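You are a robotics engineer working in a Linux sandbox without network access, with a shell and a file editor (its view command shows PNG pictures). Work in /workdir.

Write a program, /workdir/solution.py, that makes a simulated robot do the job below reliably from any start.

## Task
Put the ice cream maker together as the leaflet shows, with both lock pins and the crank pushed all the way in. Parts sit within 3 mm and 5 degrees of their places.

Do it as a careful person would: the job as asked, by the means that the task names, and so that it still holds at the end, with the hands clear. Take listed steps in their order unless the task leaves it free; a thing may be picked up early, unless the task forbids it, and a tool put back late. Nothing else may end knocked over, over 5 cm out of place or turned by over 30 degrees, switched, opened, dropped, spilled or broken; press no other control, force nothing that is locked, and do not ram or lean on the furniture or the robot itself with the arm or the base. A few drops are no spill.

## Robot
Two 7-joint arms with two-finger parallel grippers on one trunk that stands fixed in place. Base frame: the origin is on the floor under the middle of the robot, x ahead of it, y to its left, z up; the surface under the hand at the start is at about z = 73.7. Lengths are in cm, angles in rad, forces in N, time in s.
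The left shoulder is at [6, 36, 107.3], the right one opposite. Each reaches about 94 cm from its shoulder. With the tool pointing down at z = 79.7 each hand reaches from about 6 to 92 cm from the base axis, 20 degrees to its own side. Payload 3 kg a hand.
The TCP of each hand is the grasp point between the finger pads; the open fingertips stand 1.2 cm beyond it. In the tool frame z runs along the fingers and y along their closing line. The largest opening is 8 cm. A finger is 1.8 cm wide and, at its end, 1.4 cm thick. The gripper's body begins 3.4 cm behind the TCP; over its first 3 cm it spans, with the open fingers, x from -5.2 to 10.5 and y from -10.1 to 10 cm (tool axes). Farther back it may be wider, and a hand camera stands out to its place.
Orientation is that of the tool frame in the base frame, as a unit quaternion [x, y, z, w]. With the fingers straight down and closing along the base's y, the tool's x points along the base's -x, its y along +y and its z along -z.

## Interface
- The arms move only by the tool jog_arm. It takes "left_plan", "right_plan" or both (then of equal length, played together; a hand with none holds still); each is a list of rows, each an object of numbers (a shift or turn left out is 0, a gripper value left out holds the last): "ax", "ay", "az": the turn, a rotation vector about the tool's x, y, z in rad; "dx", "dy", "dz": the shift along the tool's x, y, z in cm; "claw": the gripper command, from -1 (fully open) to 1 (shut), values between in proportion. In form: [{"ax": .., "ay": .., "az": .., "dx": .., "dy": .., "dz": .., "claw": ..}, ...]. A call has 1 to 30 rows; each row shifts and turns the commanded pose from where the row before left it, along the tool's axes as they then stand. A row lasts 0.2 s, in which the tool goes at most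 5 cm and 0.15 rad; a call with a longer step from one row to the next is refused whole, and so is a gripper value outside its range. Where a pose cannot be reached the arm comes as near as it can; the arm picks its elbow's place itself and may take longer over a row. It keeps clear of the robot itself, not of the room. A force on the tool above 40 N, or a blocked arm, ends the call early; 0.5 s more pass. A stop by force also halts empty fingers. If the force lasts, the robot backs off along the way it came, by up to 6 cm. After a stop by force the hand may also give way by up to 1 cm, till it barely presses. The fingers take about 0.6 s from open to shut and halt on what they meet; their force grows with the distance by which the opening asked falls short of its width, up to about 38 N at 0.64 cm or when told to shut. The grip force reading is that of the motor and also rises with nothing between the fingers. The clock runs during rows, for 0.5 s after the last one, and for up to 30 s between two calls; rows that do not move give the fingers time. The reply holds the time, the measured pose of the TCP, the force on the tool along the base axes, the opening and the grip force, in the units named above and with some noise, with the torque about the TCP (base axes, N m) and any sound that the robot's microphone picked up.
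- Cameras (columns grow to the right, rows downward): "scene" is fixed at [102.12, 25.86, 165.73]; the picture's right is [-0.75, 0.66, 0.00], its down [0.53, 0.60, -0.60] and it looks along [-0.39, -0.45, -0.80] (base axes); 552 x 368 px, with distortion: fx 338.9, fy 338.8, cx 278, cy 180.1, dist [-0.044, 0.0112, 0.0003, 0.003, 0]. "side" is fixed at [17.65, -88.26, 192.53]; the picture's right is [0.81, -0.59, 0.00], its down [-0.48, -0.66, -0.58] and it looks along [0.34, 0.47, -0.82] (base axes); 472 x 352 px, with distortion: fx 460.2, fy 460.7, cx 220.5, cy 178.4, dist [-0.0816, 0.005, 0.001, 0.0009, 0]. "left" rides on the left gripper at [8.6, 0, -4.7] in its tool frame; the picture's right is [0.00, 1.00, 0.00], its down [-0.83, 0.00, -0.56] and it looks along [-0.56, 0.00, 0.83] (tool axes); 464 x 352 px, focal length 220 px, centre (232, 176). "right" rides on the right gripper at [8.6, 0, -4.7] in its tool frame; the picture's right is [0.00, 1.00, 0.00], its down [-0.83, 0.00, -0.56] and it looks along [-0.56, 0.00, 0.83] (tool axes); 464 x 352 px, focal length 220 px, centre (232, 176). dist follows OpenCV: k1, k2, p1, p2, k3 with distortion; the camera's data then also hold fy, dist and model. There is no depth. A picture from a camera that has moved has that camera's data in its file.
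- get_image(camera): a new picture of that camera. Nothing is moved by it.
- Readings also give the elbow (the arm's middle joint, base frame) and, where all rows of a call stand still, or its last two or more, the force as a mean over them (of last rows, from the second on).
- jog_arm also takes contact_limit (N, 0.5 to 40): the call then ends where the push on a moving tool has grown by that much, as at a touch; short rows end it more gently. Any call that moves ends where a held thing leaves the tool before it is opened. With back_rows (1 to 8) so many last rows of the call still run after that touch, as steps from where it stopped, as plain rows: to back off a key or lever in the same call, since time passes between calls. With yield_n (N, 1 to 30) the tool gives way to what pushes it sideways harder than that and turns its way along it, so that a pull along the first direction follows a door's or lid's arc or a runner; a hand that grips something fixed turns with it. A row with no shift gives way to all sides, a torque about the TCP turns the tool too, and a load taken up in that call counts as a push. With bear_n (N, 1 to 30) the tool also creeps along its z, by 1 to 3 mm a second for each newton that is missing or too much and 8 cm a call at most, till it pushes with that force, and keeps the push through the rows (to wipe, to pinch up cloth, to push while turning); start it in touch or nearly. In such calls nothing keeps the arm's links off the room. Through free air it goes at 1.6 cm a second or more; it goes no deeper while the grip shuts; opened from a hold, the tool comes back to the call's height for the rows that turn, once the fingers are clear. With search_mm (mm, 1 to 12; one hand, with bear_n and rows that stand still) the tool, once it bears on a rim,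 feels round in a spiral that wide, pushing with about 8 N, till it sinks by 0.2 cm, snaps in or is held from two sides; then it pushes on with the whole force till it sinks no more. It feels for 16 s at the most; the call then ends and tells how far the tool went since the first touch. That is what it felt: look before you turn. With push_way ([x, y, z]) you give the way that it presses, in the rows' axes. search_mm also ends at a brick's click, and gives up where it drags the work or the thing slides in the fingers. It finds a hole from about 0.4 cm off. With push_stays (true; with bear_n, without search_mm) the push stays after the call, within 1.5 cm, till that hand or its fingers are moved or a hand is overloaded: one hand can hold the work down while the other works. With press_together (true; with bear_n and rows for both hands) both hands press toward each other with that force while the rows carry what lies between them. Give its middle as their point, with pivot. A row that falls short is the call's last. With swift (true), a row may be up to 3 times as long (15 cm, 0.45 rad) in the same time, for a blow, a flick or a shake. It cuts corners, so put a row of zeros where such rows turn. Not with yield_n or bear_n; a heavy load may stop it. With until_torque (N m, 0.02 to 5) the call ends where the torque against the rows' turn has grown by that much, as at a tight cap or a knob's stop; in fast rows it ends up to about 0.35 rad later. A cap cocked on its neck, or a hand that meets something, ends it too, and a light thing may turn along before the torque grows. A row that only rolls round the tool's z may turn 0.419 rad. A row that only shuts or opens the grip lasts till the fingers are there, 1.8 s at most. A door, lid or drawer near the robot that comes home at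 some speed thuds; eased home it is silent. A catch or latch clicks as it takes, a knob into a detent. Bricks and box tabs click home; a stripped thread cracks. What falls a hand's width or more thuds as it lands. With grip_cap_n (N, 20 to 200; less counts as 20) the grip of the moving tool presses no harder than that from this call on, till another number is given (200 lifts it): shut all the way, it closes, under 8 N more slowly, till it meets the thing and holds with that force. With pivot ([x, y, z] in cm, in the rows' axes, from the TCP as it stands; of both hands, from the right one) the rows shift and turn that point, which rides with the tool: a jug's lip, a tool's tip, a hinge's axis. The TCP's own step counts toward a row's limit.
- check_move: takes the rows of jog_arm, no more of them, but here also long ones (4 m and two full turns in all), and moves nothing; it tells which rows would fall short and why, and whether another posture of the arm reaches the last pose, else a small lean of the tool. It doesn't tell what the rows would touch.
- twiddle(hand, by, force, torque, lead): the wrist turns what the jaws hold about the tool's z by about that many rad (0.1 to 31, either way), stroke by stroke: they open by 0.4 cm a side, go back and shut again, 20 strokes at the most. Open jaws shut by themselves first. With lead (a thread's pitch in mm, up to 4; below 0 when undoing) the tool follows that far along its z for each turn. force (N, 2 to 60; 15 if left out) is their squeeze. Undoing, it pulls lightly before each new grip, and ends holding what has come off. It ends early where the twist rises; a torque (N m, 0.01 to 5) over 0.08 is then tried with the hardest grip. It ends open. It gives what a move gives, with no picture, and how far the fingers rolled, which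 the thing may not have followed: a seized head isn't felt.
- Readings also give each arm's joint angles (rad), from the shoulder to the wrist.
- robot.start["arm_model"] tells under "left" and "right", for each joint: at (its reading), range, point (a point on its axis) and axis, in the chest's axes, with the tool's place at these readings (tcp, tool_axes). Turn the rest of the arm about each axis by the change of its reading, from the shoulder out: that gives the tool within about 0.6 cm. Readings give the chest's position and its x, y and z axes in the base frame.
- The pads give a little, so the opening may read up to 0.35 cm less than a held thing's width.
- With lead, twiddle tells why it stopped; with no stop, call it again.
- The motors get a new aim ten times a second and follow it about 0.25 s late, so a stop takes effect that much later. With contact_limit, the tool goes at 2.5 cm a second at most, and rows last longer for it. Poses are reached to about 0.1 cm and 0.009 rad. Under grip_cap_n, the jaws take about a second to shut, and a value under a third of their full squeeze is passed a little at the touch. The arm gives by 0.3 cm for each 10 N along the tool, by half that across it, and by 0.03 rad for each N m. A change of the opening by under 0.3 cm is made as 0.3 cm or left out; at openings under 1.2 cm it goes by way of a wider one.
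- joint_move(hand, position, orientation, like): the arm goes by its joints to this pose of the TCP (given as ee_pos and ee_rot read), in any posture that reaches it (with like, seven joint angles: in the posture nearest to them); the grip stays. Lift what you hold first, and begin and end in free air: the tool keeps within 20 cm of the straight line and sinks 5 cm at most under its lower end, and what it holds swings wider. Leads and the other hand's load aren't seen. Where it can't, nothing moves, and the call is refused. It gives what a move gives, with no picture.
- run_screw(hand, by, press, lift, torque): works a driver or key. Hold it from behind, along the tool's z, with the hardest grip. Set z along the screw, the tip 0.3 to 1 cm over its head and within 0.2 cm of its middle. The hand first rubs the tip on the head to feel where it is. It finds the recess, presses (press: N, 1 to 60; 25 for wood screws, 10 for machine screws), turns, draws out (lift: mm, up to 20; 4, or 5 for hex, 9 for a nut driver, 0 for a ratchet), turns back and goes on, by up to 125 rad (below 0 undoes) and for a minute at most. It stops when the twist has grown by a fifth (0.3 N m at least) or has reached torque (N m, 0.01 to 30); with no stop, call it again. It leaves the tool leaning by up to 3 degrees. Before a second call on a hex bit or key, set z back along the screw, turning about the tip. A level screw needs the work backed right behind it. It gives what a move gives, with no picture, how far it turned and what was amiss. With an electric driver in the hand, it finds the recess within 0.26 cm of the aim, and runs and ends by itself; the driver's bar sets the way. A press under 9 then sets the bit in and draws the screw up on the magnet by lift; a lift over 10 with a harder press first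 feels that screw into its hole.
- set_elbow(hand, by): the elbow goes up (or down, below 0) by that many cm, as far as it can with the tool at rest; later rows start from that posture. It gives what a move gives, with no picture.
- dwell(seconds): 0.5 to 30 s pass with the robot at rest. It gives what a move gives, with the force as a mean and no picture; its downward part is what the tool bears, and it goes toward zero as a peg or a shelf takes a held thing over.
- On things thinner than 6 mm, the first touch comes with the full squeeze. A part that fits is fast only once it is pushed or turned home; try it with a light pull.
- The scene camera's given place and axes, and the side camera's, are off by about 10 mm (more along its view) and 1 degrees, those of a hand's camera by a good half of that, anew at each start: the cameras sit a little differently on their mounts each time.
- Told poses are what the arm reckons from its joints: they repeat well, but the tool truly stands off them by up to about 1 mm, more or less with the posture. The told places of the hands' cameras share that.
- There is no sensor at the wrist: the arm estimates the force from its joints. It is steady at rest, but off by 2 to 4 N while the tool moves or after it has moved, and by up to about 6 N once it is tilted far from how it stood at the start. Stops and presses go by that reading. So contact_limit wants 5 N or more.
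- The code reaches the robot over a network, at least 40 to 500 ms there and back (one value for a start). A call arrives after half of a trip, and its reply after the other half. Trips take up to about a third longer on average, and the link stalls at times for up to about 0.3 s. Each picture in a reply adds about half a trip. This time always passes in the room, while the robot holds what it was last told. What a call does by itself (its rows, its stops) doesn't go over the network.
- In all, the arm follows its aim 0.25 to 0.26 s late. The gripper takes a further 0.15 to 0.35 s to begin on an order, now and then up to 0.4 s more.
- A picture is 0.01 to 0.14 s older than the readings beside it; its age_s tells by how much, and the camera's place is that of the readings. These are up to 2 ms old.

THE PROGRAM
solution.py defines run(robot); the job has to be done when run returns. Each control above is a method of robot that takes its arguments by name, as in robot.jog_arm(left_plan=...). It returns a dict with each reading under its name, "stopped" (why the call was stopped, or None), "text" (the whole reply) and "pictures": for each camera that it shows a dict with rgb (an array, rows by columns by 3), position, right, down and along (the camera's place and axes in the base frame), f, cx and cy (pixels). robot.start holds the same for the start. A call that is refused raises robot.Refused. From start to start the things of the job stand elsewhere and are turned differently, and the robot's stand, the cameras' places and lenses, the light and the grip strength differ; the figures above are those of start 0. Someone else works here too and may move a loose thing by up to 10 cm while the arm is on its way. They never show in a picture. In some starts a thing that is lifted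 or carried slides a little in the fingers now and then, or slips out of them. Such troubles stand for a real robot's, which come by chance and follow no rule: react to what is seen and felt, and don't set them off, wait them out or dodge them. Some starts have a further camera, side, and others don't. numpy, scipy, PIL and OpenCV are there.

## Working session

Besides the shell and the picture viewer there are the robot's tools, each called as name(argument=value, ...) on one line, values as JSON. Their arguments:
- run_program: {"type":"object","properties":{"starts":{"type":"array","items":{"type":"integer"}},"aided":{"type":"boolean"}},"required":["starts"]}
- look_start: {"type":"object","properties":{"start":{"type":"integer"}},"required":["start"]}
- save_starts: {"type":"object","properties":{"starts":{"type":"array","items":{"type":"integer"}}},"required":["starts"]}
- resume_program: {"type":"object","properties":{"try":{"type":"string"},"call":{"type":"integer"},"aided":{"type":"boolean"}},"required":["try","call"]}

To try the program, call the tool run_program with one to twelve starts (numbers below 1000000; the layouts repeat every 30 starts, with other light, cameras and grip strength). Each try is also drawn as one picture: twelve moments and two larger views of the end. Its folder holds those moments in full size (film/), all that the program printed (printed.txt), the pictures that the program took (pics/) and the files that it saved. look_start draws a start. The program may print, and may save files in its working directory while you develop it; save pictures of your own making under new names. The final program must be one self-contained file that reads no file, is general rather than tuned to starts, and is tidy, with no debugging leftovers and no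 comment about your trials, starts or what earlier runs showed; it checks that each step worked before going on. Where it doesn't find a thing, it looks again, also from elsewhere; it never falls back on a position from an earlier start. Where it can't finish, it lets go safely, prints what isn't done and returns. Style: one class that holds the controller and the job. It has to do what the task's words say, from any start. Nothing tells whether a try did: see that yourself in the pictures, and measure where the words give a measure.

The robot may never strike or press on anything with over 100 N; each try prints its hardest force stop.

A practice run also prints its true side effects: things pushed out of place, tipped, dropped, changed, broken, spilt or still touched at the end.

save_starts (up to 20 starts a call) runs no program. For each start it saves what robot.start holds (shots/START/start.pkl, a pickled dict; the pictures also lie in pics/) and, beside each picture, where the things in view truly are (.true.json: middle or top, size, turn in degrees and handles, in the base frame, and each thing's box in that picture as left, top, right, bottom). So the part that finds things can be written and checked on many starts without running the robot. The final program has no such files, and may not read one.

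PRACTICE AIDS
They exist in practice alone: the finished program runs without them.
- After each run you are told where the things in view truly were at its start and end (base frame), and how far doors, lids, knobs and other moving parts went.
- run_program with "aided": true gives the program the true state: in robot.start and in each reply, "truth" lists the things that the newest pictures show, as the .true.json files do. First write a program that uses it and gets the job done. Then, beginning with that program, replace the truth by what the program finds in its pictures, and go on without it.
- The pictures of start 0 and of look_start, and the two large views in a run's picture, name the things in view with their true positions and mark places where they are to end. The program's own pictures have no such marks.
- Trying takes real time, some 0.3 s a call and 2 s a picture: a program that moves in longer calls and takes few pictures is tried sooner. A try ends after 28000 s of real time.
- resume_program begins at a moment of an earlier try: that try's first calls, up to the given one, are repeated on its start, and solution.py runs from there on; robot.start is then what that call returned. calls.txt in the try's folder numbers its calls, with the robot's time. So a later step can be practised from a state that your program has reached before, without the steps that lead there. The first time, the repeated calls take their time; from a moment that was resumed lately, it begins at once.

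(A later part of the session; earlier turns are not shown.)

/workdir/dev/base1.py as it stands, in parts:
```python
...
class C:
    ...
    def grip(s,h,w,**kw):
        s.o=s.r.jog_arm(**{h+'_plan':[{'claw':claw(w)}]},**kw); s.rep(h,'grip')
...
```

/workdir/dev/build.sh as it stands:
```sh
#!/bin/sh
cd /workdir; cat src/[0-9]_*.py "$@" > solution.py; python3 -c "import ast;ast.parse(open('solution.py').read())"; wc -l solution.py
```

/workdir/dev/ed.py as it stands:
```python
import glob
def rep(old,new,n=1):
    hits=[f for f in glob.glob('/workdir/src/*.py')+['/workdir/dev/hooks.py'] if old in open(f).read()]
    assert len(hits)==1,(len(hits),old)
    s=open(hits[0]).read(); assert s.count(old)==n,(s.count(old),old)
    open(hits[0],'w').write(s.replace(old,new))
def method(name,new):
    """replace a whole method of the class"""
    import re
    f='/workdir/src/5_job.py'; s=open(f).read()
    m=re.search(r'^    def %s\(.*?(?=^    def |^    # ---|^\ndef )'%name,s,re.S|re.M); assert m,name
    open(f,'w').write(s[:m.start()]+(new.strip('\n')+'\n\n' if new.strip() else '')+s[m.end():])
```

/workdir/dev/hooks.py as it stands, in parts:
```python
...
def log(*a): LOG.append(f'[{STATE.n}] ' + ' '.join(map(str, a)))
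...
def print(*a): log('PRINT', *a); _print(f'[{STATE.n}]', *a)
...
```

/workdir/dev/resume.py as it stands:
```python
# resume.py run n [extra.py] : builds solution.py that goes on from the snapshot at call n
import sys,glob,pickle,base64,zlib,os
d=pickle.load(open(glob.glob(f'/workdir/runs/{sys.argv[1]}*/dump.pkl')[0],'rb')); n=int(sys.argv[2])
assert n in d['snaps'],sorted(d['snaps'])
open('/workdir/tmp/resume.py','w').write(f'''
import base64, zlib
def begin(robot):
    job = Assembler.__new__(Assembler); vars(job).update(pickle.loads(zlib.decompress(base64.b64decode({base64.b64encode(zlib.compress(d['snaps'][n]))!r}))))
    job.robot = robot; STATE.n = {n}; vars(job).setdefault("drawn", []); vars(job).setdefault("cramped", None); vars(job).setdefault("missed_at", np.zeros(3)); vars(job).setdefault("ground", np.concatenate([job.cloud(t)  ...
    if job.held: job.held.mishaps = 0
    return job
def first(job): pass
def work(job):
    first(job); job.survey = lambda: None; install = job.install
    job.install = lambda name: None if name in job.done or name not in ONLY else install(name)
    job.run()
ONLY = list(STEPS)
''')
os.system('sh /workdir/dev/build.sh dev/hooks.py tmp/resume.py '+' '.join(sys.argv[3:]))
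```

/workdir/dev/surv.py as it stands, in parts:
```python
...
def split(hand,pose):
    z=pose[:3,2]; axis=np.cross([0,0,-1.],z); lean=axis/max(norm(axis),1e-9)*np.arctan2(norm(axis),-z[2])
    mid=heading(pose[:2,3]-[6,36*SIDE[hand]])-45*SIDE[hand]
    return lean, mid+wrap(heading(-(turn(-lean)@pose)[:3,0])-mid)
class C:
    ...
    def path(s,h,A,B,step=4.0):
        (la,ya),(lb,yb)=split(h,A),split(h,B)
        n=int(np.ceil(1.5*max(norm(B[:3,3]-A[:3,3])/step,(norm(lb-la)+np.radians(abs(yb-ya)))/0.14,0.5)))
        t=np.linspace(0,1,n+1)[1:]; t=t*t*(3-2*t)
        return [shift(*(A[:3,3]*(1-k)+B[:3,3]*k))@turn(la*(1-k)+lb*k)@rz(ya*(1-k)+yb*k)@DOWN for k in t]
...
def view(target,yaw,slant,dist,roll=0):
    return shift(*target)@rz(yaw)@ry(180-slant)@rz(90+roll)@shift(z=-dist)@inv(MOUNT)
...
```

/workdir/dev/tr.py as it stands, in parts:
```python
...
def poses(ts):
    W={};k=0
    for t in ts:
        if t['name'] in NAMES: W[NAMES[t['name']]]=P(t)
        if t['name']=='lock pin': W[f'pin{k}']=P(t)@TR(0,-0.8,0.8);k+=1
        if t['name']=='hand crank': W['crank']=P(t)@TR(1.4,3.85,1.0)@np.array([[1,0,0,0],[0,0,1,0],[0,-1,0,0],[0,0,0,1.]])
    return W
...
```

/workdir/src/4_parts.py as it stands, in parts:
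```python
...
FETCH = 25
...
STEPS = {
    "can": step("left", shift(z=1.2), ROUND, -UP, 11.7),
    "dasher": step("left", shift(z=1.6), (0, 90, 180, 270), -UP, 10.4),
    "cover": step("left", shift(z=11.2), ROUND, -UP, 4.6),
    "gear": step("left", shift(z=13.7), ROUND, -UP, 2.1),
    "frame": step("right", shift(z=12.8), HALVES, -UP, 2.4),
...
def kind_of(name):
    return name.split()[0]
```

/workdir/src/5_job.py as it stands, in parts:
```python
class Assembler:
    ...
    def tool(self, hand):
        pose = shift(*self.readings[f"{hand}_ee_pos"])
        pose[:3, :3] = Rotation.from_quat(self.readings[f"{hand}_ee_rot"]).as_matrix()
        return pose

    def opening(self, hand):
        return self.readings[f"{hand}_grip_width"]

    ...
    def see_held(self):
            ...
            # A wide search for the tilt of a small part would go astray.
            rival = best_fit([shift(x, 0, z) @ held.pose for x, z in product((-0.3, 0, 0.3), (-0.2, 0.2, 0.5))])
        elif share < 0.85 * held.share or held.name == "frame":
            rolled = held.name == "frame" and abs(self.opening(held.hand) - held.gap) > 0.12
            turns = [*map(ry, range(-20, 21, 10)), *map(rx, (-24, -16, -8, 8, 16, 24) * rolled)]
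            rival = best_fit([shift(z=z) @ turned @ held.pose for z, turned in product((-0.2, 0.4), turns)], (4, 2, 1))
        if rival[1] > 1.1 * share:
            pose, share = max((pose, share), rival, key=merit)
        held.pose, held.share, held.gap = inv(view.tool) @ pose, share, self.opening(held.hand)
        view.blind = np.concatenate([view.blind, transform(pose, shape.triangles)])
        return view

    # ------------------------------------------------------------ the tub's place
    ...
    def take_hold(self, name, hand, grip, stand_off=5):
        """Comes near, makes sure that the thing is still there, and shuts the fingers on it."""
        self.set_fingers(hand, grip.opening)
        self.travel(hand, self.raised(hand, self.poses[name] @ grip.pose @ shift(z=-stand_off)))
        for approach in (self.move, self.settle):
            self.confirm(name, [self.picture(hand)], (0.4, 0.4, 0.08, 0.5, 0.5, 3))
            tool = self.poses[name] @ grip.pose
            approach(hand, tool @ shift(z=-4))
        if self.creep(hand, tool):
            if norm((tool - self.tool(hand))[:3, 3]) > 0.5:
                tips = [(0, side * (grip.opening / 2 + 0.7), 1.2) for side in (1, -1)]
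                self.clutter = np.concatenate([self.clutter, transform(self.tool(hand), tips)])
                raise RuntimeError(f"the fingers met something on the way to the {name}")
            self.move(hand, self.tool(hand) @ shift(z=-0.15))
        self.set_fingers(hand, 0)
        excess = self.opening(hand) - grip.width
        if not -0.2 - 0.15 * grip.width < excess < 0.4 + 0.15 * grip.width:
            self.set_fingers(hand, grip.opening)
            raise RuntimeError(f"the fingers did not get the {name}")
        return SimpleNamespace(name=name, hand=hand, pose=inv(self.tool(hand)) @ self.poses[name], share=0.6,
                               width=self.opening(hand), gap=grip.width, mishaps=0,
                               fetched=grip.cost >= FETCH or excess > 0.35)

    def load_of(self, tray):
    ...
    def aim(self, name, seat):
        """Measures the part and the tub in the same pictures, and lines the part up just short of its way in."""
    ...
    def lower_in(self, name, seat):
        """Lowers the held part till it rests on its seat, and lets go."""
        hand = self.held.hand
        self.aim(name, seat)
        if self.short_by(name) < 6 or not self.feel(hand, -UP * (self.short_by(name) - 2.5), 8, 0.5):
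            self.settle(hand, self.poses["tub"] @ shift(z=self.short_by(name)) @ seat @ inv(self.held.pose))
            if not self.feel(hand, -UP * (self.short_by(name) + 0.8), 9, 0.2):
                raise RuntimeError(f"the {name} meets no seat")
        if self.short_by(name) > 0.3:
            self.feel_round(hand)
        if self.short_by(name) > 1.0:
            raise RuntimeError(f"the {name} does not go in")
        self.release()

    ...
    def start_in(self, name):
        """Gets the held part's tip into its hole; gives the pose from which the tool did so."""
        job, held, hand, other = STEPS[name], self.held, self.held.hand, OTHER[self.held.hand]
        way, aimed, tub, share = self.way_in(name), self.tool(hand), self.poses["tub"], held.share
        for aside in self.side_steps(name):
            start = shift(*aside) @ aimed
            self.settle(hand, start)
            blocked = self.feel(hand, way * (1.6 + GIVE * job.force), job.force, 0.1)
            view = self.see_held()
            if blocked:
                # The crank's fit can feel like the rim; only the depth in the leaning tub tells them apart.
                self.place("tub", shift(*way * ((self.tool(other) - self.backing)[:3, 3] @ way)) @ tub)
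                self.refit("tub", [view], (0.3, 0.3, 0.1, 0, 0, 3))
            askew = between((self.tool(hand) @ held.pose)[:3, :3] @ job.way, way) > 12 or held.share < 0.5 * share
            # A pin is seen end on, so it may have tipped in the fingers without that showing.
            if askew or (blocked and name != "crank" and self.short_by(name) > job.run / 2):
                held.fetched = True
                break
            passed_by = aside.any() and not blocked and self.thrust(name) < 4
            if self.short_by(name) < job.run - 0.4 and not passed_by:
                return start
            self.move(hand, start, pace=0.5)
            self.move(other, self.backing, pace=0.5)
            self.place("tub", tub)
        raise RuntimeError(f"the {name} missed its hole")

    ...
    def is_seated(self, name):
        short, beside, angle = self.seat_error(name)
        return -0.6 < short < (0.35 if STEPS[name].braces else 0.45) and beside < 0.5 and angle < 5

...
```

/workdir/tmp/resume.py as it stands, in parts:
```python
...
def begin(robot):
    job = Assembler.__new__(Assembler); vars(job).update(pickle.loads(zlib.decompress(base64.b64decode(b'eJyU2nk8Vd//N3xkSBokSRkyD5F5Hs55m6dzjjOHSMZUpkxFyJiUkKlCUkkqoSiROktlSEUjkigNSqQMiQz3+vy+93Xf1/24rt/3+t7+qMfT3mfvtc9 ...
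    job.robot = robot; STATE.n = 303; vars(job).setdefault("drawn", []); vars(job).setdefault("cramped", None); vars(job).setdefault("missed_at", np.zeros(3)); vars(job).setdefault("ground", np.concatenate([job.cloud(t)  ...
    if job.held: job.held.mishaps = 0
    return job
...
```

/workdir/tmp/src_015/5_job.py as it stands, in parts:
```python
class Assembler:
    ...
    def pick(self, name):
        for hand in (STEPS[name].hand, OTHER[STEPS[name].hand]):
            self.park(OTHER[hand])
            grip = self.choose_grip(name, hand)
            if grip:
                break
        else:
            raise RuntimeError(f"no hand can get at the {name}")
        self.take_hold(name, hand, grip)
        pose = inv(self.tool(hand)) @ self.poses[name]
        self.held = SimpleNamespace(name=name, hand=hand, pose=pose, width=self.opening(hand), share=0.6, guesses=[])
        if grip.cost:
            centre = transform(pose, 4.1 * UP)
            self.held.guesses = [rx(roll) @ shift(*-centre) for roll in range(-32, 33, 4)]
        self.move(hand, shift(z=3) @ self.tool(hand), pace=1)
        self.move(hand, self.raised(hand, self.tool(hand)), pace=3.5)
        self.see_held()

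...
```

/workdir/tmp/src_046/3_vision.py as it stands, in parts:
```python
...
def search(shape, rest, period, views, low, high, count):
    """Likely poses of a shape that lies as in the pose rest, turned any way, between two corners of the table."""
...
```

```bash
cd /workdir && cat > tmp/e.py <<'EOF'
import sys; sys.path.insert(0,'dev')
from ed import *
rep('''        held.pose, held.share, held.gap = inv(view.tool) @ pose, share, self.opening(held.hand)
''','''        held.pose, held.share, held.gap = inv(view.tool) @ pose, share, self.opening(held.hand)
        # A pin is seen end on, so one that has tipped in the fingers only seems to have slid.
        held.fetched |= kind_of(held.name) == "pin" and norm((held.pose - held.taken)[:3, 3]) > 0.5
''')
rep('''        return SimpleNamespace(name=name, hand=hand, pose=inv(self.tool(hand)) @ self.poses[name], share=0.6,
                               width=self.opening(hand), gap=grip.width, mishaps=0,
                               fetched=grip.cost >= FETCH or excess > 0.35)
''','''        pose = inv(self.tool(hand)) @ self.poses[name]
        return SimpleNamespace(name=name, hand=hand, pose=pose, taken=pose, share=0.6, width=self.opening(hand),
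                               gap=grip.width, mishaps=0, fetched=grip.cost >= FETCH or excess > 0.35)
''')
rep('''        self.aim(name, seat)
        stroke =''','''        self.aim(name, seat)
        if self.held.fetched:
            raise RuntimeError(f"the {name} has shifted in the fingers")
        stroke =''')
rep('''            # A pin is seen end on, so it may have tipped in the fingers without that showing.
''','''            # A pin that meets the rim may have tipped in the fingers without that showing.
''')
EOF
python3 tmp/e.py; sed -i 's/    if job.held: job.held.mishaps = 0/    if job.held: job.held.mishaps = 0; vars(job.held).setdefault("taken", job.held.pose)/' dev/resume.py; grep -n "ATTEMPT pin\|SEAT" runs/065_start423/log.txt runs/042_start310/log.txt | cut -c1-100 | tail -22
```

```text
runs/065_start423/log.txt:484:[496] ATTEMPT pin 2 t=1081.2
runs/065_start423/log.txt:507:[526] ATTEMPT pin 2 t=1150.3
runs/065_start423/log.txt:532:[558] ATTEMPT pin 2 t=1223.1
runs/065_start423/log.txt:555:[588] ATTEMPT pin 2 t=1291.9
runs/065_start423/log.txt:580:[620] ATTEMPT pin 2 t=1364.8
runs/065_start423/log.txt:603:[650] ATTEMPT pin 2 t=1434.0
runs/042_start310/log.txt:118:[124]   SEAT
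runs/042_start310/log.txt:157:[160]   SEAT
runs/042_start310/log.txt:199:[199]   SEAT
runs/042_start310/log.txt:234:[231]   SEAT
runs/042_start310/log.txt:274:[268]   SEAT
runs/042_start310/log.txt:294:[285] ATTEMPT pin 1 t=582.0
runs/042_start310/log.txt:312:[303]   SEAT
runs/042_start310/log.txt:348:[340] ATTEMPT pin 1 t=689.7
runs/042_start310/log.txt:349:[340]   SEAT
runs/042_start310/log.txt:383:[375] ATTEMPT pin 1 t=765.4
runs/042_start310/log.txt:384:[375]   SEAT
runs/042_start310/log.txt:400:[391] ATTEMPT pin 1 t=810.0
runs/042_start310/log.txt:432:[424]   SEAT
runs/042_start310/log.txt:466:[456] ATTEMPT pin 2 t=938.1
runs/042_start310/log.txt:483:[473]   SEAT
runs/042_start310/log.txt:535:[523]   SEAT
```

```bash
cd /workdir && grep -n "ATTEMPT pin\|SEAT" runs/065_start423/log.txt | cut -c1-100 | sed -n 5,12p; python3 dev/resume.py 065_start423 $(grep "ATTEMPT pin 2" runs/065_start423/log.txt | head -1 | sed 's/^\[\([0-9]*\)\].*/\1/'); grep "ATTEMPT pin 2" runs/065_start423/log.txt | head -1
```

```text
254:[247]   SEAT
273:[263] ATTEMPT pin 1 t=559.3
289:[279]   SEAT
325:[313] ATTEMPT pin 2 t=662.8
358:[347]   SEAT
395:[385] ATTEMPT pin 2 t=823.9
436:[434] ATTEMPT pin 2 t=938.6
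459:[464] ATTEMPT pin 2 t=1008.1
1725 solution.py
[313] ATTEMPT pin 2 t=662.8
```

resume_program(try="065_start423", call=313, aided=true)

```text
start 423: the program ran to its end; ended at 1151 s after 205 calls; force stops 0; side effects: none; picture: runs/066_start423/film.png
truly, at the start (base frame, cm): ice cream tub middle [79.1, -10.1, 82.1], turned 63.0 degrees; cream can middle [77.7, 28.5, 80.5], turned -97.0 degrees; dasher middle [75.6, 16.2, 82.2], turned -97.0 degrees; can cover middle [88.2, 25.0, 76.4], turned 173.0 degrees; drive gear middle [90.0, 14.4, 75.7], turned -97.0 degrees; gear frame middle [76.6, -48.8, 77.8], turned 94.0 degrees; lock pin middle [64.4, -27.2, 75.9], turned -104.0 degrees; lock pin middle [63.0, -33.0, 75.9], turned -104.0 degrees; hand crank middle [66.5, -38.9, 76.1], turned -104.0 degrees; gear tray middle [70.8, -37.5, 75.3], turned -104.0 degrees
truly, at the end (base frame, cm): ice cream tub middle [67.4, -5.2, 82.1], turned -61.0 degrees; cream can middle [67.5, -5.2, 81.1], turned -129.0 degrees; dasher middle [67.4, -5.2, 83.2], turned -151.0 degrees; can cover middle [67.5, -5.2, 87.0], turned 23.0 degrees; drive gear middle [67.4, -5.2, 88.8], turned -98.0 degrees; gear frame middle [67.4, -5.1, 90.2], turned -61.0 degrees; lock pin middle [70.5, -12.6, 88.5], turned -61.0 degrees; lock pin middle [62.7, 1.6, 88.5], turned -61.0 degrees; hand crank middle [72.0, -13.4, 87.9], turned -61.0 degrees
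[367] pin 2: the pin 2 has shifted in the fingers
END can [0.  0.1 -1. ] 0; das [0. 0. 1.1] 0; cov [0. 0.1 4.9] 0; gea [0. 0. 6.7] 0; fra [-0.1 0.  8.1] 0; pin [8. -0.9 6.4] 17; pin [-8.2 -0.8 6.4] 5; cra [9.4 0. 5.8] 89
cpu 76 pics 44 done 8 MB 305
```

```bash
cd /workdir && grep "ATTEMPT\|PRINT" runs/046_start392/log.txt | cut -c1-120 | tail -8; python3 dev/resume.py 046_start392 441
```

```text
[404] ATTEMPT crank t=942.5
[441] ATTEMPT crank t=1051.2
[478] ATTEMPT crank t=1156.6
[514] ATTEMPT crank t=1262.5
[552] ATTEMPT crank t=1369.9
[593] ATTEMPT crank t=1483.0
[634] ATTEMPT crank t=1597.7
[665] PRINT Stopped: the crank could not be fitted. Not done: crank
1725 solution.py
```

resume_program(try="046_start392", call=441, aided=true)

```text
start 392: the program ran to its end; ended at 1216 s after 50 calls; force stops 0; side effects: none; picture: runs/067_start392/film.png
truly, at the start (base frame, cm): ice cream tub middle [76.1, -14.1, 81.7], turned -180.0 degrees; cream can middle [72.7, 19.9, 80.1], turned 171.0 degrees; dasher middle [72.0, 8.3, 81.8], turned -108.0 degrees; can cover middle [89.5, 15.3, 76.0], turned -108.0 degrees; drive gear middle [85.8, 3.9, 75.3], turned -108.0 degrees; gear frame middle [73.7, -48.9, 77.6], turned 63.0 degrees; lock pin middle [57.6, -34.0, 75.5], turned -104.0 degrees; lock pin middle [56.2, -39.8, 75.5], turned -104.0 degrees; hand crank middle [59.7, -45.6, 75.7], turned -104.0 degrees; gear tray middle [64.0, -44.3, 74.9], turned -104.0 degrees
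truly, at the end (base frame, cm): ice cream tub middle [63.5, -8.2, 81.7], turned -33.0 degrees; cream can middle [63.5, -8.3, 80.7], turned -162.0 degrees; dasher middle [63.6, -8.3, 82.8], turned -123.0 degrees; can cover middle [63.6, -8.2, 86.6], turned 131.0 degrees; drive gear middle [63.6, -8.2, 88.4], turned -80.0 degrees; gear frame middle [63.6, -8.2, 89.8], turned -33.0 degrees; lock pin middle [56.3, -4.6, 88.1], turned -33.0 degrees; lock pin middle [69.9, -13.3, 88.1], turned -33.0 degrees; hand crank middle [71.6, -13.3, 87.4], turned -32.0 degrees
END can [0.1 -0.1 -1. ] 0; das [0.1 -0.  1.1] 0; cov [0.1 0.1 4.9] 0; gea [0.1 0.1 6.7] 0; fra [0.1 0.1 8.1] 0; pin [-8. -0.9 6.4] 12; pin [8.1 -0.8 6.4] 9; cra [9.6 0.1 5.7] 89
cpu 44 pics 7 done 8 MB 273
```

```bash
cd /workdir && cut -c1-230 runs/067_start392/log.txt | tail -42
```

```text
[449]    . l press_in>brace>set_fingers 1 t 1067.3 [ 37.98  42.04 112.01] F [2. 3. 1.] w 0.0 21.0 j 0.2   
[450]    . l press_in>brace>travel>move 19 t 1072.2 [52.86 -1.29 91.99] F [-0. -0.  3.] w 0.0 21.5 j 0.6   
[451]   refit ok framed tub n=1 v=1 share 0.49 moved 0.18 err [ 0.09  0.03 -0.06] yaw 1.1 tilt 0.0/0
[452]    . l press_in>brace>move 3 t 1074.7 [53.27 -1.79 89.25] F [-2.  1.  4.] w 0.0 20.9 j 0.5   
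[453]    . l press_in>brace>settle>move 2 t 1076.0 [54.21 -2.25 89.31] F [0. 2. 1.] w 0.0 20.8 j 0.5   
[454]    . r press_in>set_fingers 1 t 1077.2 [ 37.91 -41.97 112.01] F [-0.  1. -0.] w 0.0 21.2 j -0.0   
[455]    . r press_in>travel>move 19 t 1082.0 [ 78.98 -18.32  91.03] F [0. 1. 0.] w 0.0 21.4 j 0.2   
[456]    . r press_in>move 14 t 1085.8 [ 77.75 -17.79  92.08] F [11. -6. -2.] w 0.0 21.3 j 0.2   
[457]    . l press_in>push_home>push_on>feel 1 t 1087.0 [54.22 -2.18 89.24] F [-7.  6.  1.] w 0.0 21.0 j 0.5 {'contact_limit': 20} Fo [12. -6. -2.] [77.82, -17.9, 92.11] 
[458]    . r press_in>push_home>push_on>feel 11 t 1090.2 [ 77.04 -16.92  92.26] F [16. -9. -2.] w 0.0 20.8 j 0.2 {'contact_limit': 18.207838078686923} Fo [-10.   9.   3.] [54.07, -2.12, 89.18] 
[459]    . l press_in>push_home>push_on>feel 1 t 1091.3 [54.19 -2.27 89.14] F [-12.  10.   3.] w 0.0 21.1 j 0.5 {'contact_limit': 20} Fo [15. -9. -2.] [77.04, -16.92, 92.26] 
[460]    . r press_in>push_home>push_on>feel 11 t 1094.5 [ 75.79 -16.02  92.31] F [17. -8. -1.] w 0.0 21.2 j 0.2 {'contact_limit': 14.222823850741442} Fo [-13.   9.   3.] [54.19, -2.27, 89.16] 
[461]    . l press_in>push_home>push_on>feel 1 t 1095.7 [54.19 -2.27 89.16] F [-12.   9.   3.] w 0.0 21.5 j 0.5 {'contact_limit': 20} Fo [16. -8. -1.] [75.78, -16.0, 92.29] 
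[462]    . r press_in>push_home>push_on>feel 11 t 1098.9 [ 74.45 -15.2   92.43] F [17. -8.  0.] w 0.0 21.5 j 0.2 {'contact_limit': 13.638216726550493} Fo [-13.   9.   4.] [54.18, -2.27, 89.16] 
[463]    . r press_in>push_home>push_on>feel 26 t 1102.6 [ 73.84 -15.32  92.85] F [ 6. -3.  1.] w 0.0 21.0 j 0.2 {'contact_limit': 12} Fo [-0.  2.  4.] [53.8, -2.11, 88.92] !! stopped in row 14 (right hand): the force on the tool 
[464]    . r press_in>push_home>push_on>feel 1 t 1103.8 [ 74.09 -15.34  92.82] F [ 4. -2.  0.] w 0.0 20.3 j 0.2 {'contact_limit': 20} Fo [0. 2. 3.] [53.79, -2.07, 88.93] 
[465]    . r press_in>move 15 t 1107.8 [ 78.68 -18.03  90.8 ] F [-0.  2.  0.] w 0.0 21.2 j 0.2   
[466]    . l press_in>unbrace>move 4 t 1109.5 [52.54 -1.31 88.98] F [ 1. -1.  2.] w 0.0 21.6 j 0.5   
[467]    . l inspect>look_at>park>travel>move 20 t 1114.4 [ 37.92  42.   112.07] F [-0.  1.  1.] w 0.0 20.8 j 0.2   
[468]    . r inspect>look_at>travel>move 13 t 1118.0 [ 66.67 -10.97 100.93] F [ 1. -0. -0.] w 0.0 21.3 j 0.1   
[470]    . r inspect>look_at>travel>move 13 t 1122.2 [ 67.26 -12.22 100.95] F [ 1.  0. -0.] w 0.0 20.7 j 0.2   
[471]   refit ok framed tub n=1 v=2 share 0.42 moved 0.20 err [-0.    0.07 -0.08] yaw 0.1 tilt 0.0/0
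[471]   refit ok crank n=361 v=2 share 0.42 moved 0.22 err [-0.04  0.06 -0.21] yaw 0.0 tilt 3.9/86
[471] INSPECT crank True [-0.04  0.19  0.99] [-0.04  0.2  -0.07]
[473]    . r <lambda>>hang_crank>turn_crank>set_fingers 1 t 1145.7 [ 67.26 -12.22 100.95] F [ 1.  0. -0.] w 3.99 0.1 j 0.2   
[474]    . r hang_crank>turn_crank>travel>move 30 t 1152.8 [ 76.97 -19.27  92.41] F [ 2.  1. -2.] w 3.99 0.1 j 0.6   
[475]    . r hang_crank>turn_crank>travel>move 2 t 1154.2 [ 76.98 -19.3   87.58] F [ 1.  1. -0.] w 3.99 0.0 j 0.6   
[476]    . r hang_crank>turn_crank>settle>move 2 t 1155.6 [ 76.86 -18.8   86.62] F [1. 2. 1.] w 3.99 0.0 j 0.6   
[477]    . r <lambda>>hang_crank>turn_crank>creep 15 t 1159.5 [ 76.67 -17.33  84.05] F [1. 1. 2.] w 3.99 0.0 j 0.6 {'contact_limit': 7}  
[478]    . r <lambda>>hang_crank>turn_crank>set_fingers 1 t 1161.1 [ 76.57 -17.32  84.09] F [0. 1. 2.] w 1.93 27.0 j 0.6   
[479]    . r <lambda>>hang_crank>turn_crank 13 t 1164.6 [ 77.03 -16.81  83.99] F [-2.  2.  1.] w 1.93 26.9 j 0.7   
[480]    . r <lambda>>hang_crank>turn_crank>set_fingers 1 t 1166.4 [ 77.03 -16.81  83.99] F [-1.  1.  0.] w 5.04 0.1 j 0.7   
[481]    . r <lambda>>hang_crank>turn_crank>move 6 t 1168.6 [ 77.29 -19.59  88.14] F [ 2.  1. -1.] w 5.04 0.0 j 0.7   
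[482]    . r inspect>look_at>travel>move 30 t 1175.5 [ 68.59 -12.7  100.43] F [1. 0. 0.] w 5.04 0.0 j 0.3   
[483]    . r inspect>look_at>travel>move 11 t 1178.7 [ 66.54 -11.02 100.98] F [ 0. -0.  1.] w 5.04 0.0 j 0.2   
[485]    . r inspect>look_at>travel>move 13 t 1183.0 [ 66.99 -12.23 100.88] F [-1.  1.  0.] w 5.04 0.1 j 0.3   
[486]   refit ok framed tub n=1 v=2 share 0.41 moved 0.03 err [-0.02  0.04 -0.07] yaw 0.2 tilt 0.0/0
[486]   refit ok crank n=361 v=2 share 0.43 moved 0.22 err [ 0.    0.15 -0.16] yaw -1.5 tilt 0.7/89
[486] INSPECT crank True [0.09 0.21 0.86] [ 0.09  0.16 -0.13]
[488]    . l work>withdraw>recover>move 1 t 1209.4 [ 37.92  41.99 112.06] F [0. 1. 2.] w 0.0 21.1 j 0.2   
[489]    . r work>withdraw>recover>move 1 t 1210.6 [ 66.99 -12.23 100.88] F [-1.  1.  0.] w 5.04 0.1 j 0.3   
[490]    . r withdraw>recover>park>travel>move 16 t 1214.8 [ 38.03 -42.03 112.14] F [-0. -0.  1.] w 5.04 0.2 j -0.0   
```

```bash
cd /workdir && python3 - <<'EOF'
import glob,re,numpy as np,collections
np.set_printoptions(suppress=True,precision=2,linewidth=200)
D=collections.defaultdict(list)
for f in sorted(glob.glob('runs/04[0-6]*/log.txt')+glob.glob('runs/065*/log.txt')):
    for l in open(f):
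        m=re.search(r'INSPECT (.*) (True|False) \[([^\]]*)\]',l)
        if m: D[m[1]].append(list(map(float,m[3].split())))
for k,v in D.items():
    v=np.array(v); print(k,len(v)); print('  short',np.sort(v[:,0])[[0,1,len(v)//2]],np.sort(v[:,0])[-14:]); print('  beside',np.sort(v[:,1])[-8:],' angle',np.sort(v[:,2])[-8:])
EOF
```

```text
can 63
  short [0.09 0.09 0.19] [0.25 0.27 0.27 0.27 0.29 0.29 0.3  0.3  0.3  0.3  0.31 0.32 0.33 0.39]
  beside [0.17 0.17 0.17 0.18 0.19 0.2  0.26 0.34]  angle [0.57 0.57 0.58 0.58 0.6  0.62 0.64 0.74]
dasher 64
  short [-0.09 -0.07  0.05] [0.11 0.12 0.12 0.12 0.13 0.14 0.14 0.15 0.16 0.16 0.17 0.17 0.21 0.21]
  beside [0.16 0.16 0.17 0.17 0.2  0.23 0.33 0.4 ]  angle [0.66 0.68 0.76 1.25 1.63 1.73 2.19 2.5 ]
cover 65
  short [-0.01 -0.01  0.1 ] [0.16 0.16 0.17 0.17 0.17 0.18 0.18 0.18 0.19 0.19 0.19 0.2  0.2  0.22]
  beside [0.16 0.18 0.18 0.19 0.19 0.23 0.58 0.6 ]  angle [1.26 1.28 1.28 1.29 1.33 1.35 1.41 1.76]
gear 64
  short [0.03 0.03 0.11] [0.15 0.16 0.16 0.17 0.17 0.17 0.17 0.17 0.17 0.18 0.21 0.22 0.22 0.3 ]
  beside [0.16 0.16 0.17 0.18 0.19 0.19 0.2  0.27]  angle [0.39 0.41 0.43 0.44 0.47 0.48 0.49 0.84]
frame 62
  short [-0.17 -0.13  0.03] [0.07 0.07 0.07 0.09 0.1  0.12 0.12 0.13 0.14 0.14 0.15 0.16 0.17 0.17]
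  beside [0.14 0.15 0.15 0.16 0.17 0.22 0.27 0.32]  angle [  1.89   1.9    2.19   2.53   2.68   3.07   3.56 178.94]
pin 1 62
  short [-0.19 -0.15 -0.02] [-0.01 -0.01 -0.01 -0.01 -0.01 -0.01  0.    0.    0.    0.    0.    0.01  0.01  0.01]
  beside [0.13 0.13 0.13 0.14 0.14 0.15 0.18 0.19]  angle [1.22 1.24 1.29 1.33 1.43 1.49 1.49 1.95]
pin 2 61
  short [-0.22 -0.17 -0.04] [-0.01 -0.01 -0.01 -0.01  0.01  0.01  0.02  0.02  0.04  0.04  0.06  0.07  0.08  0.14]
  beside [0.12 0.12 0.12 0.14 0.15 0.15 0.2  0.27]  angle [1.81 1.9  2.08 2.15 2.17 2.18 2.63 3.54]
crank 135
  short [-0.14 -0.13  0.01] [0.1  0.1  0.11 0.12 0.12 4.48 4.48 4.49 4.55 4.55 4.57 4.58 4.66 4.75]
  beside [0.83 0.83 0.91 0.96 0.96 1.01 1.12 1.21]  angle [3.13 4.03 7.93 7.93 8.05 8.09 8.57 9.16]
```

```bash
cd /workdir && cat > tmp/e.py <<'EOF'
import sys; sys.path.insert(0,'dev')
from ed import *
rep('(0.35 if STEPS[name].braces else 0.45)','(0.27 if STEPS[name].braces else 0.45)')
EOF
python3 tmp/e.py; sh dev/build.sh dev/hooks.py; rm -rf tmp/src_068; cp -r src tmp/src_068; df -h . | tail -1
```

```text
1712 solution.py
/dev/vda        252G   14G   68G  17% /
```

run_program(starts=[428,429,430,431,432,433,434,435], aided=true)

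```text
start 428: the program ran to its end; ended at 907 s after 407 calls; force stops 0; side effects: none; picture: runs/068_start428/film.png
truly, at the start (base frame, cm): ice cream tub middle [77.0, 20.2, 82.1], turned 69.0 degrees; cream can middle [63.7, 57.5, 80.5], turned -97.0 degrees; dasher middle [61.6, 45.1, 82.2], turned -97.0 degrees; can cover middle [80.0, 55.4, 76.3], turned 31.0 degrees; drive gear middle [76.0, 43.3, 75.7], turned -97.0 degrees; gear frame middle [83.3, -11.9, 78.0], turned -92.0 degrees; lock pin middle [66.4, -2.9, 75.9], turned -92.0 degrees; lock pin middle [66.2, -8.9, 75.9], turned -92.0 degrees; hand crank middle [70.9, -13.8, 76.1], turned -92.0 degrees; gear tray middle [74.8, -11.6, 75.2], turned -92.0 degrees; can tray middle [69.9, 50.6, 75.9], turned -97.0 degrees
truly, at the end (base frame, cm): ice cream tub middle [62.7, 16.6, 82.1], turned -41.0 degrees; cream can middle [62.8, 16.6, 81.1], turned -73.0 degrees; dasher middle [62.7, 16.6, 83.2], turned -130.0 degrees; can cover middle [62.8, 16.6, 86.9], turned -68.0 degrees; drive gear middle [62.7, 16.6, 88.8], turned -137.0 degrees; gear frame middle [62.7, 16.7, 90.2], turned -41.0 degrees; lock pin middle [68.2, 10.7, 88.5], turned -41.0 degrees; lock pin middle [56.0, 21.2, 88.5], turned -41.0 degrees; hand crank middle [69.8, 10.3, 87.8], turned -41.0 degrees
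END can [0.1 0.1 -1. ] 0; das [-0.  0.  1.1] 0; cov [0.1 0.1 4.8] 0; gea [-0.  0.  6.7] 0; fra [-0.1 0.1 8.1] 0; pin [8. -0.8 6.4] 17; pin [-8.1 -0.9 6.4] 15; cra [9.5 -0.1 5.7] 88
cpu 138 pics 106 done 8 MB 396

start 429: the program ran to its end; ended at 897 s after 442 calls; force stops 0; side effects: none; picture: runs/068_start429/film.png
truly, at the start (base frame, cm): ice cream tub middle [78.0, 4.8, 82.3], turned 100.0 degrees; cream can middle [69.8, 37.3, 80.7], turned 108.0 degrees; dasher middle [71.5, 26.7, 82.4], turned -85.0 degrees; can cover middle [83.4, 42.6, 76.6], turned -9.0 degrees; drive gear middle [86.0, 28.1, 75.9], turned -85.0 degrees; gear frame middle [84.8, -24.9, 78.2], turned -75.0 degrees; lock pin middle [65.9, -21.2, 76.1], turned -75.0 degrees; lock pin middle [67.5, -27.0, 76.1], turned -75.0 degrees; hand crank middle [73.4, -30.4, 76.3], turned -75.0 degrees; gear tray middle [76.6, -27.2, 75.5], turned -75.0 degrees
truly, at the end (base frame, cm): ice cream tub middle [66.3, 0.7, 82.3], turned -36.0 degrees; cream can middle [66.3, 0.7, 81.3], turned 105.0 degrees; dasher middle [66.3, 0.7, 83.4], turned -126.0 degrees; can cover middle [66.3, 0.6, 87.2], turned -67.0 degrees; drive gear middle [66.3, 0.6, 89.0], turned -171.0 degrees; gear frame middle [66.2, 0.8, 90.4], turned -36.0 degrees; lock pin middle [72.3, -4.7, 88.7], turned -36.0 degrees; lock pin middle [59.2, 4.7, 88.7], turned -35.0 degrees; hand crank middle [74.0, -4.8, 88.1], turned -36.0 degrees
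[353] crank: the crank slipped out of the fingers
END can [-0. 0. -1.] 0; das [-0.  0.  1.1] 0; cov [0.1 -0.1 4.9] 0; gea [0.1 -0.1 6.7] 0; fra [-0.1 0.  8.1] 0; pin [8. -0.8 6.4] 20; pin [-8.1 -0.9 6.4] 11; cra [9.5 0.1 5.8] 89
cpu 174 pics 121 done 8 MB 398

start 430: the program ran to its end; ended at 1024 s after 473 calls; force stops 0; side effects: none; picture: runs/068_start430/film.png
truly, at the start (base frame, cm): ice cream tub middle [79.3, 14.1, 80.8], turned 26.0 degrees; cream can middle [66.7, 47.5, 79.2], turned 8.0 degrees; dasher middle [67.7, 37.6, 80.9], turned -84.0 degrees; can cover middle [81.3, 48.9, 75.1], turned 142.0 degrees; drive gear middle [82.1, 39.2, 74.4], turned -84.0 degrees; gear frame middle [83.6, -18.9, 76.7], turned 107.0 degrees; lock pin middle [63.6, -13.0, 74.6], turned -78.0 degrees; lock pin middle [64.8, -18.8, 74.6], turned -78.0 degrees; hand crank middle [70.5, -22.6, 74.8], turned -78.0 degrees; gear tray middle [73.8, -19.5, 74.0], turned -78.0 degrees
truly, at the end (base frame, cm): ice cream tub middle [64.9, 8.1, 80.8], turned -36.0 degrees; cream can middle [65.0, 7.9, 79.8], turned 30.0 degrees; dasher middle [65.0, 7.7, 81.9], turned -127.0 degrees; can cover middle [63.1, 10.8, 87.9], turned 44.0 degrees; drive gear middle [82.1, 39.2, 74.4], turned -84.0 degrees; gear frame middle [83.6, -18.9, 76.7], turned 107.0 degrees; lock pin middle [63.6, -13.0, 74.6], turned -78.0 degrees; lock pin middle [64.8, -18.8, 74.6], turned -78.0 degrees; hand crank middle [70.5, -22.6, 74.8], turned -78.0 degrees
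[102] can: the can slipped out of the fingers
[202] cover: the cover slipped out of the fingers
[231] cover: the cover is nowhere to be seen
[260] cover: the cover is nowhere to be seen
[290] cover: the cover is nowhere to be seen
[319] cover: the cover is nowhere to be seen
[348] cover: the cover is nowhere to be seen
[379] cover: the cover is nowhere to be seen
[408] cover: the cover is nowhere to be seen
[437] cover: the cover is nowhere to be seen
[468] cover: the cover is nowhere to be seen
[468] Stopped: the cover could not be fitted. Not done: cover, gear, frame, pin 1, pin 2, crank
END can [0.2 -0.1 -1. ] 0; das [0.3 -0.3 1.1] 2; cov [-3.  1.1 7.1] 37; gea [-4.4 35.3 -6.4] 0; fra [31. -10.9 -4.1] 0; pin [11.4 -17.8 -6.2] 0; pin [15.7 -21.8 -6.2] 0; cra [22.6 -21.5 -6. ] 0
cpu 134 pics 169 done 2 MB 391

start 431: the program ran to its end; ended at 1048 s after 453 calls; force stops 0; side effects: none; picture: runs/068_start431/film.png
truly, at the start (base frame, cm): ice cream tub middle [77.6, 18.4, 81.3], turned -144.0 degrees; cream can middle [59.2, 53.8, 79.7], turned -8.0 degrees; dasher middle [63.6, 40.7, 81.4], turned -79.0 degrees; can cover middle [76.8, 56.8, 75.5], turned 83.0 degrees; drive gear middle [77.9, 43.4, 74.9], turned -79.0 degrees; gear frame middle [90.1, -16.6, 76.9], turned 163.0 degrees; lock pin middle [65.7, -6.5, 75.1], turned -71.0 degrees; lock pin middle [67.6, -12.2, 75.1], turned -71.0 degrees; hand crank middle [73.8, -15.1, 75.3], turned -71.0 degrees; gear tray middle [76.7, -11.7, 74.4], turned -71.0 degrees; can tray middle [69.8, 48.4, 75.1], turned -79.0 degrees
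truly, at the end (base frame, cm): ice cream tub middle [63.5, 13.5, 81.3], turned -51.0 degrees; cream can middle [63.5, 13.5, 80.3], turned -28.0 degrees; dasher middle [63.5, 13.5, 82.4], turned -142.0 degrees; can cover middle [63.5, 13.5, 86.1], turned 62.0 degrees; drive gear middle [63.5, 13.5, 88.0], turned -101.0 degrees; gear frame middle [63.5, 13.6, 89.4], turned -51.0 degrees; lock pin middle [67.8, 6.7, 87.7], turned -52.0 degrees; lock pin middle [57.7, 19.3, 87.7], turned -50.0 degrees; hand crank middle [69.3, 6.1, 87.0], turned -51.0 degrees
END can [0. -0. -1.] 0; das [0. -0.  1.1] 0; cov [0. -0.  4.8] 0; gea [0. -0.  6.7] 0; fra [-0.1 0.1 8.1] 0; pin [8. -0.9 6.4] 17; pin [-8.2 -0.9 6.4] 15; cra [9.4 -0.1 5.7] 88
cpu 154 pics 116 done 8 MB 396

start 432: the program ran to its end; ended at 947 s after 423 calls; force stops 0; side effects: none; picture: runs/068_start432/film.png
truly, at the start (base frame, cm): ice cream tub middle [78.7, 9.9, 81.7], turned -104.0 degrees; cream can middle [61.0, 43.7, 80.1], turned 8.0 degrees; dasher middle [68.9, 31.7, 81.8], turned -68.0 degrees; can cover middle [75.0, 48.8, 76.0], turned -49.0 degrees; drive gear middle [82.4, 37.0, 75.3], turned -68.0 degrees; gear frame middle [85.9, -22.8, 77.6], turned -89.0 degrees; lock pin middle [68.5, -14.6, 75.5], turned -89.0 degrees; lock pin middle [68.6, -20.6, 75.5], turned -89.0 degrees; hand crank middle [73.6, -25.3, 75.7], turned -89.0 degrees; can tray middle [73.5, 40.5, 75.6], turned -68.0 degrees; gear tray middle [77.4, -23.0, 74.9], turned -89.0 degrees
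truly, at the end (base frame, cm): ice cream tub middle [63.9, 9.6, 81.7], turned -43.0 degrees; cream can middle [64.0, 9.6, 80.7], turned -5.0 degrees; dasher middle [63.9, 9.6, 82.8], turned -38.0 degrees; can cover middle [63.9, 9.5, 86.6], turned -66.0 degrees; drive gear middle [64.0, 9.5, 88.4], turned -151.0 degrees; gear frame middle [63.9, 9.7, 89.8], turned -43.0 degrees; lock pin middle [69.3, 3.5, 88.1], turned -43.0 degrees; lock pin middle [57.4, 14.5, 88.1], turned -43.0 degrees; hand crank middle [70.9, 3.1, 87.5], turned -42.0 degrees
END can [0.1 0.1 -1. ] 0; das [0. 0. 1.1] 0; cov [0.1 -0.1 4.9] 0; gea [0.1 -0.  6.7] 0; fra [-0.1 0.1 8.1] 0; pin [8.1 -0.8 6.4] 24; pin [-8.1 -0.8 6.4] 11; cra [9.6 0. 5.8] 88
cpu 141 pics 106 done 8 MB 408

start 433: the program ran to its end; ended at 818 s after 431 calls; force stops 0; side effects: none; picture: runs/068_start433/film.png
truly, at the start (base frame, cm): ice cream tub middle [79.6, -0.3, 82.2], turned -129.0 degrees; cream can middle [68.4, 38.3, 80.6], turned 117.0 degrees; dasher middle [70.2, 26.5, 82.3], turned -95.0 degrees; can cover middle [82.2, 37.0, 76.4], turned 117.0 degrees; drive gear middle [84.6, 25.2, 75.8], turned -95.0 degrees; gear frame middle [85.3, -40.9, 77.8], turned -84.0 degrees; lock pin middle [67.0, -23.2, 76.0], turned -89.0 degrees; lock pin middle [67.1, -29.2, 76.0], turned -89.0 degrees; hand crank middle [72.0, -33.9, 76.2], turned -89.0 degrees; gear tray middle [75.8, -31.6, 75.3], turned -89.0 degrees
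truly, at the end (base frame, cm): ice cream tub middle [67.7, 4.3, 82.2], turned -42.0 degrees; cream can middle [67.7, 4.2, 81.2], turned 136.0 degrees; dasher middle [67.8, 4.2, 83.3], turned -131.0 degrees; can cover middle [67.8, 4.2, 87.0], turned 16.0 degrees; drive gear middle [67.8, 4.2, 88.9], turned -166.0 degrees; gear frame middle [67.7, 4.3, 90.3], turned -42.0 degrees; lock pin middle [73.2, -1.7, 88.6], turned -42.0 degrees; lock pin middle [61.0, 9.0, 88.6], turned -42.0 degrees; hand crank middle [74.8, -2.1, 88.0], turned -41.0 degrees
END can [0.1 -0.1 -1. ] 0; das [0.1 -0.  1.1] 0; cov [0.1 -0.  4.8] 0; gea [0.1 -0.  6.7] 0; fra [0. 0. 8.1] 0; pin [8.1 -0.8 6.4] 17; pin [-8.1 -1.  6.4] 14; cra [9.6 -0.  5.8] 88
cpu 148 pics 112 done 8 MB 402

start 434: the program ran to its end; ended at 800 s after 415 calls; force stops 0; side effects: none; picture: runs/068_start434/film.png
truly, at the start (base frame, cm): ice cream tub middle [82.9, 0.3, 81.9], turned -121.0 degrees; cream can middle [72.1, 37.1, 80.3], turned -83.0 degrees; dasher middle [69.4, 23.6, 82.0], turned -96.0 degrees; can cover middle [85.1, 34.1, 76.1], turned -96.0 degrees; drive gear middle [83.9, 22.1, 75.5], turned -96.0 degrees; gear frame middle [78.0, -34.8, 77.8], turned -77.0 degrees; lock pin middle [62.8, -25.9, 75.7], turned -91.0 degrees; lock pin middle [62.8, -31.9, 75.7], turned -91.0 degrees; hand crank middle [67.6, -36.7, 75.9], turned -91.0 degrees; gear tray middle [71.4, -34.5, 75.0], turned -91.0 degrees; can tray middle [77.6, 29.3, 75.7], turned -96.0 degrees
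truly, at the end (base frame, cm): ice cream tub middle [65.6, 4.3, 81.9], turned -43.0 degrees; cream can middle [65.6, 4.3, 80.9], turned -64.0 degrees; dasher middle [65.6, 4.3, 83.0], turned -134.0 degrees; can cover middle [65.5, 4.3, 86.7], turned 160.0 degrees; drive gear middle [65.6, 4.2, 88.6], turned -170.0 degrees; gear frame middle [65.6, 4.3, 90.0], turned -43.0 degrees; lock pin middle [59.1, 9.2, 88.3], turned -43.0 degrees; lock pin middle [70.9, -1.9, 88.2], turned -44.0 degrees; hand crank middle [72.5, -2.3, 87.6], turned -43.0 degrees
END can [0. 0. -1.] 0; das [0. 0. 1.1] 0; cov [-0.1 -0.1 4.8] 0; gea [0.1 -0.1 6.7] 0; fra [0. 0. 8.1] 0; pin [-8.1 -0.8 6.4] 13; pin [8.1 -0.9 6.3] 15; cra [9.5 -0.1 5.7] 88
cpu 146 pics 106 done 8 MB 392

start 435: the program ran to its end; ended at 764 s after 395 calls; force stops 0; side effects: none; picture: runs/068_start435/film.png
truly, at the start (base frame, cm): ice cream tub middle [80.6, 0.2, 80.7], turned 79.0 degrees; cream can middle [66.4, 35.1, 79.1], turned 5.0 degrees; dasher middle [64.7, 25.9, 80.8], turned -86.0 degrees; can cover middle [80.9, 38.0, 74.9], turned -54.0 degrees; drive gear middle [79.1, 27.0, 74.3], turned -86.0 degrees; gear frame middle [85.4, -33.9, 76.6], turned -87.0 degrees; lock pin middle [71.6, -19.1, 74.5], turned -101.0 degrees; lock pin middle [70.4, -25.0, 74.5], turned -101.0 degrees; hand crank middle [74.2, -30.6, 74.7], turned -101.0 degrees; gear tray middle [78.5, -29.1, 73.8], turned -101.0 degrees; can tray middle [71.7, 32.9, 74.5], turned -86.0 degrees
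truly, at the end (base frame, cm): ice cream tub middle [64.6, 4.8, 80.7], turned -45.0 degrees; cream can middle [64.6, 4.7, 79.7], turned 48.0 degrees; dasher middle [64.6, 4.7, 81.8], turned -133.0 degrees; can cover middle [64.6, 4.7, 85.5], turned -129.0 degrees; drive gear middle [64.6, 4.8, 87.4], turned -133.0 degrees; gear frame middle [64.6, 4.8, 88.8], turned -45.0 degrees; lock pin middle [69.7, -1.5, 87.1], turned -46.0 degrees; lock pin middle [58.2, 9.9, 87.1], turned -43.0 degrees; hand crank middle [71.3, -1.9, 86.4], turned -45.0 degrees
END can [0.1 -0.1 -1. ] 0; das [0.1 -0.1 1.1] 0; cov [0.1 -0.1 4.8] 0; gea [0. 0. 6.7] 0; fra [0. 0. 8.1] 0; pin [8.1 -0.8 6.4] 15; pin [-8.1 -0.9 6.4] 14; cra [9.5 0. 5.7] 90
cpu 145 pics 106 done 8 MB 402
```

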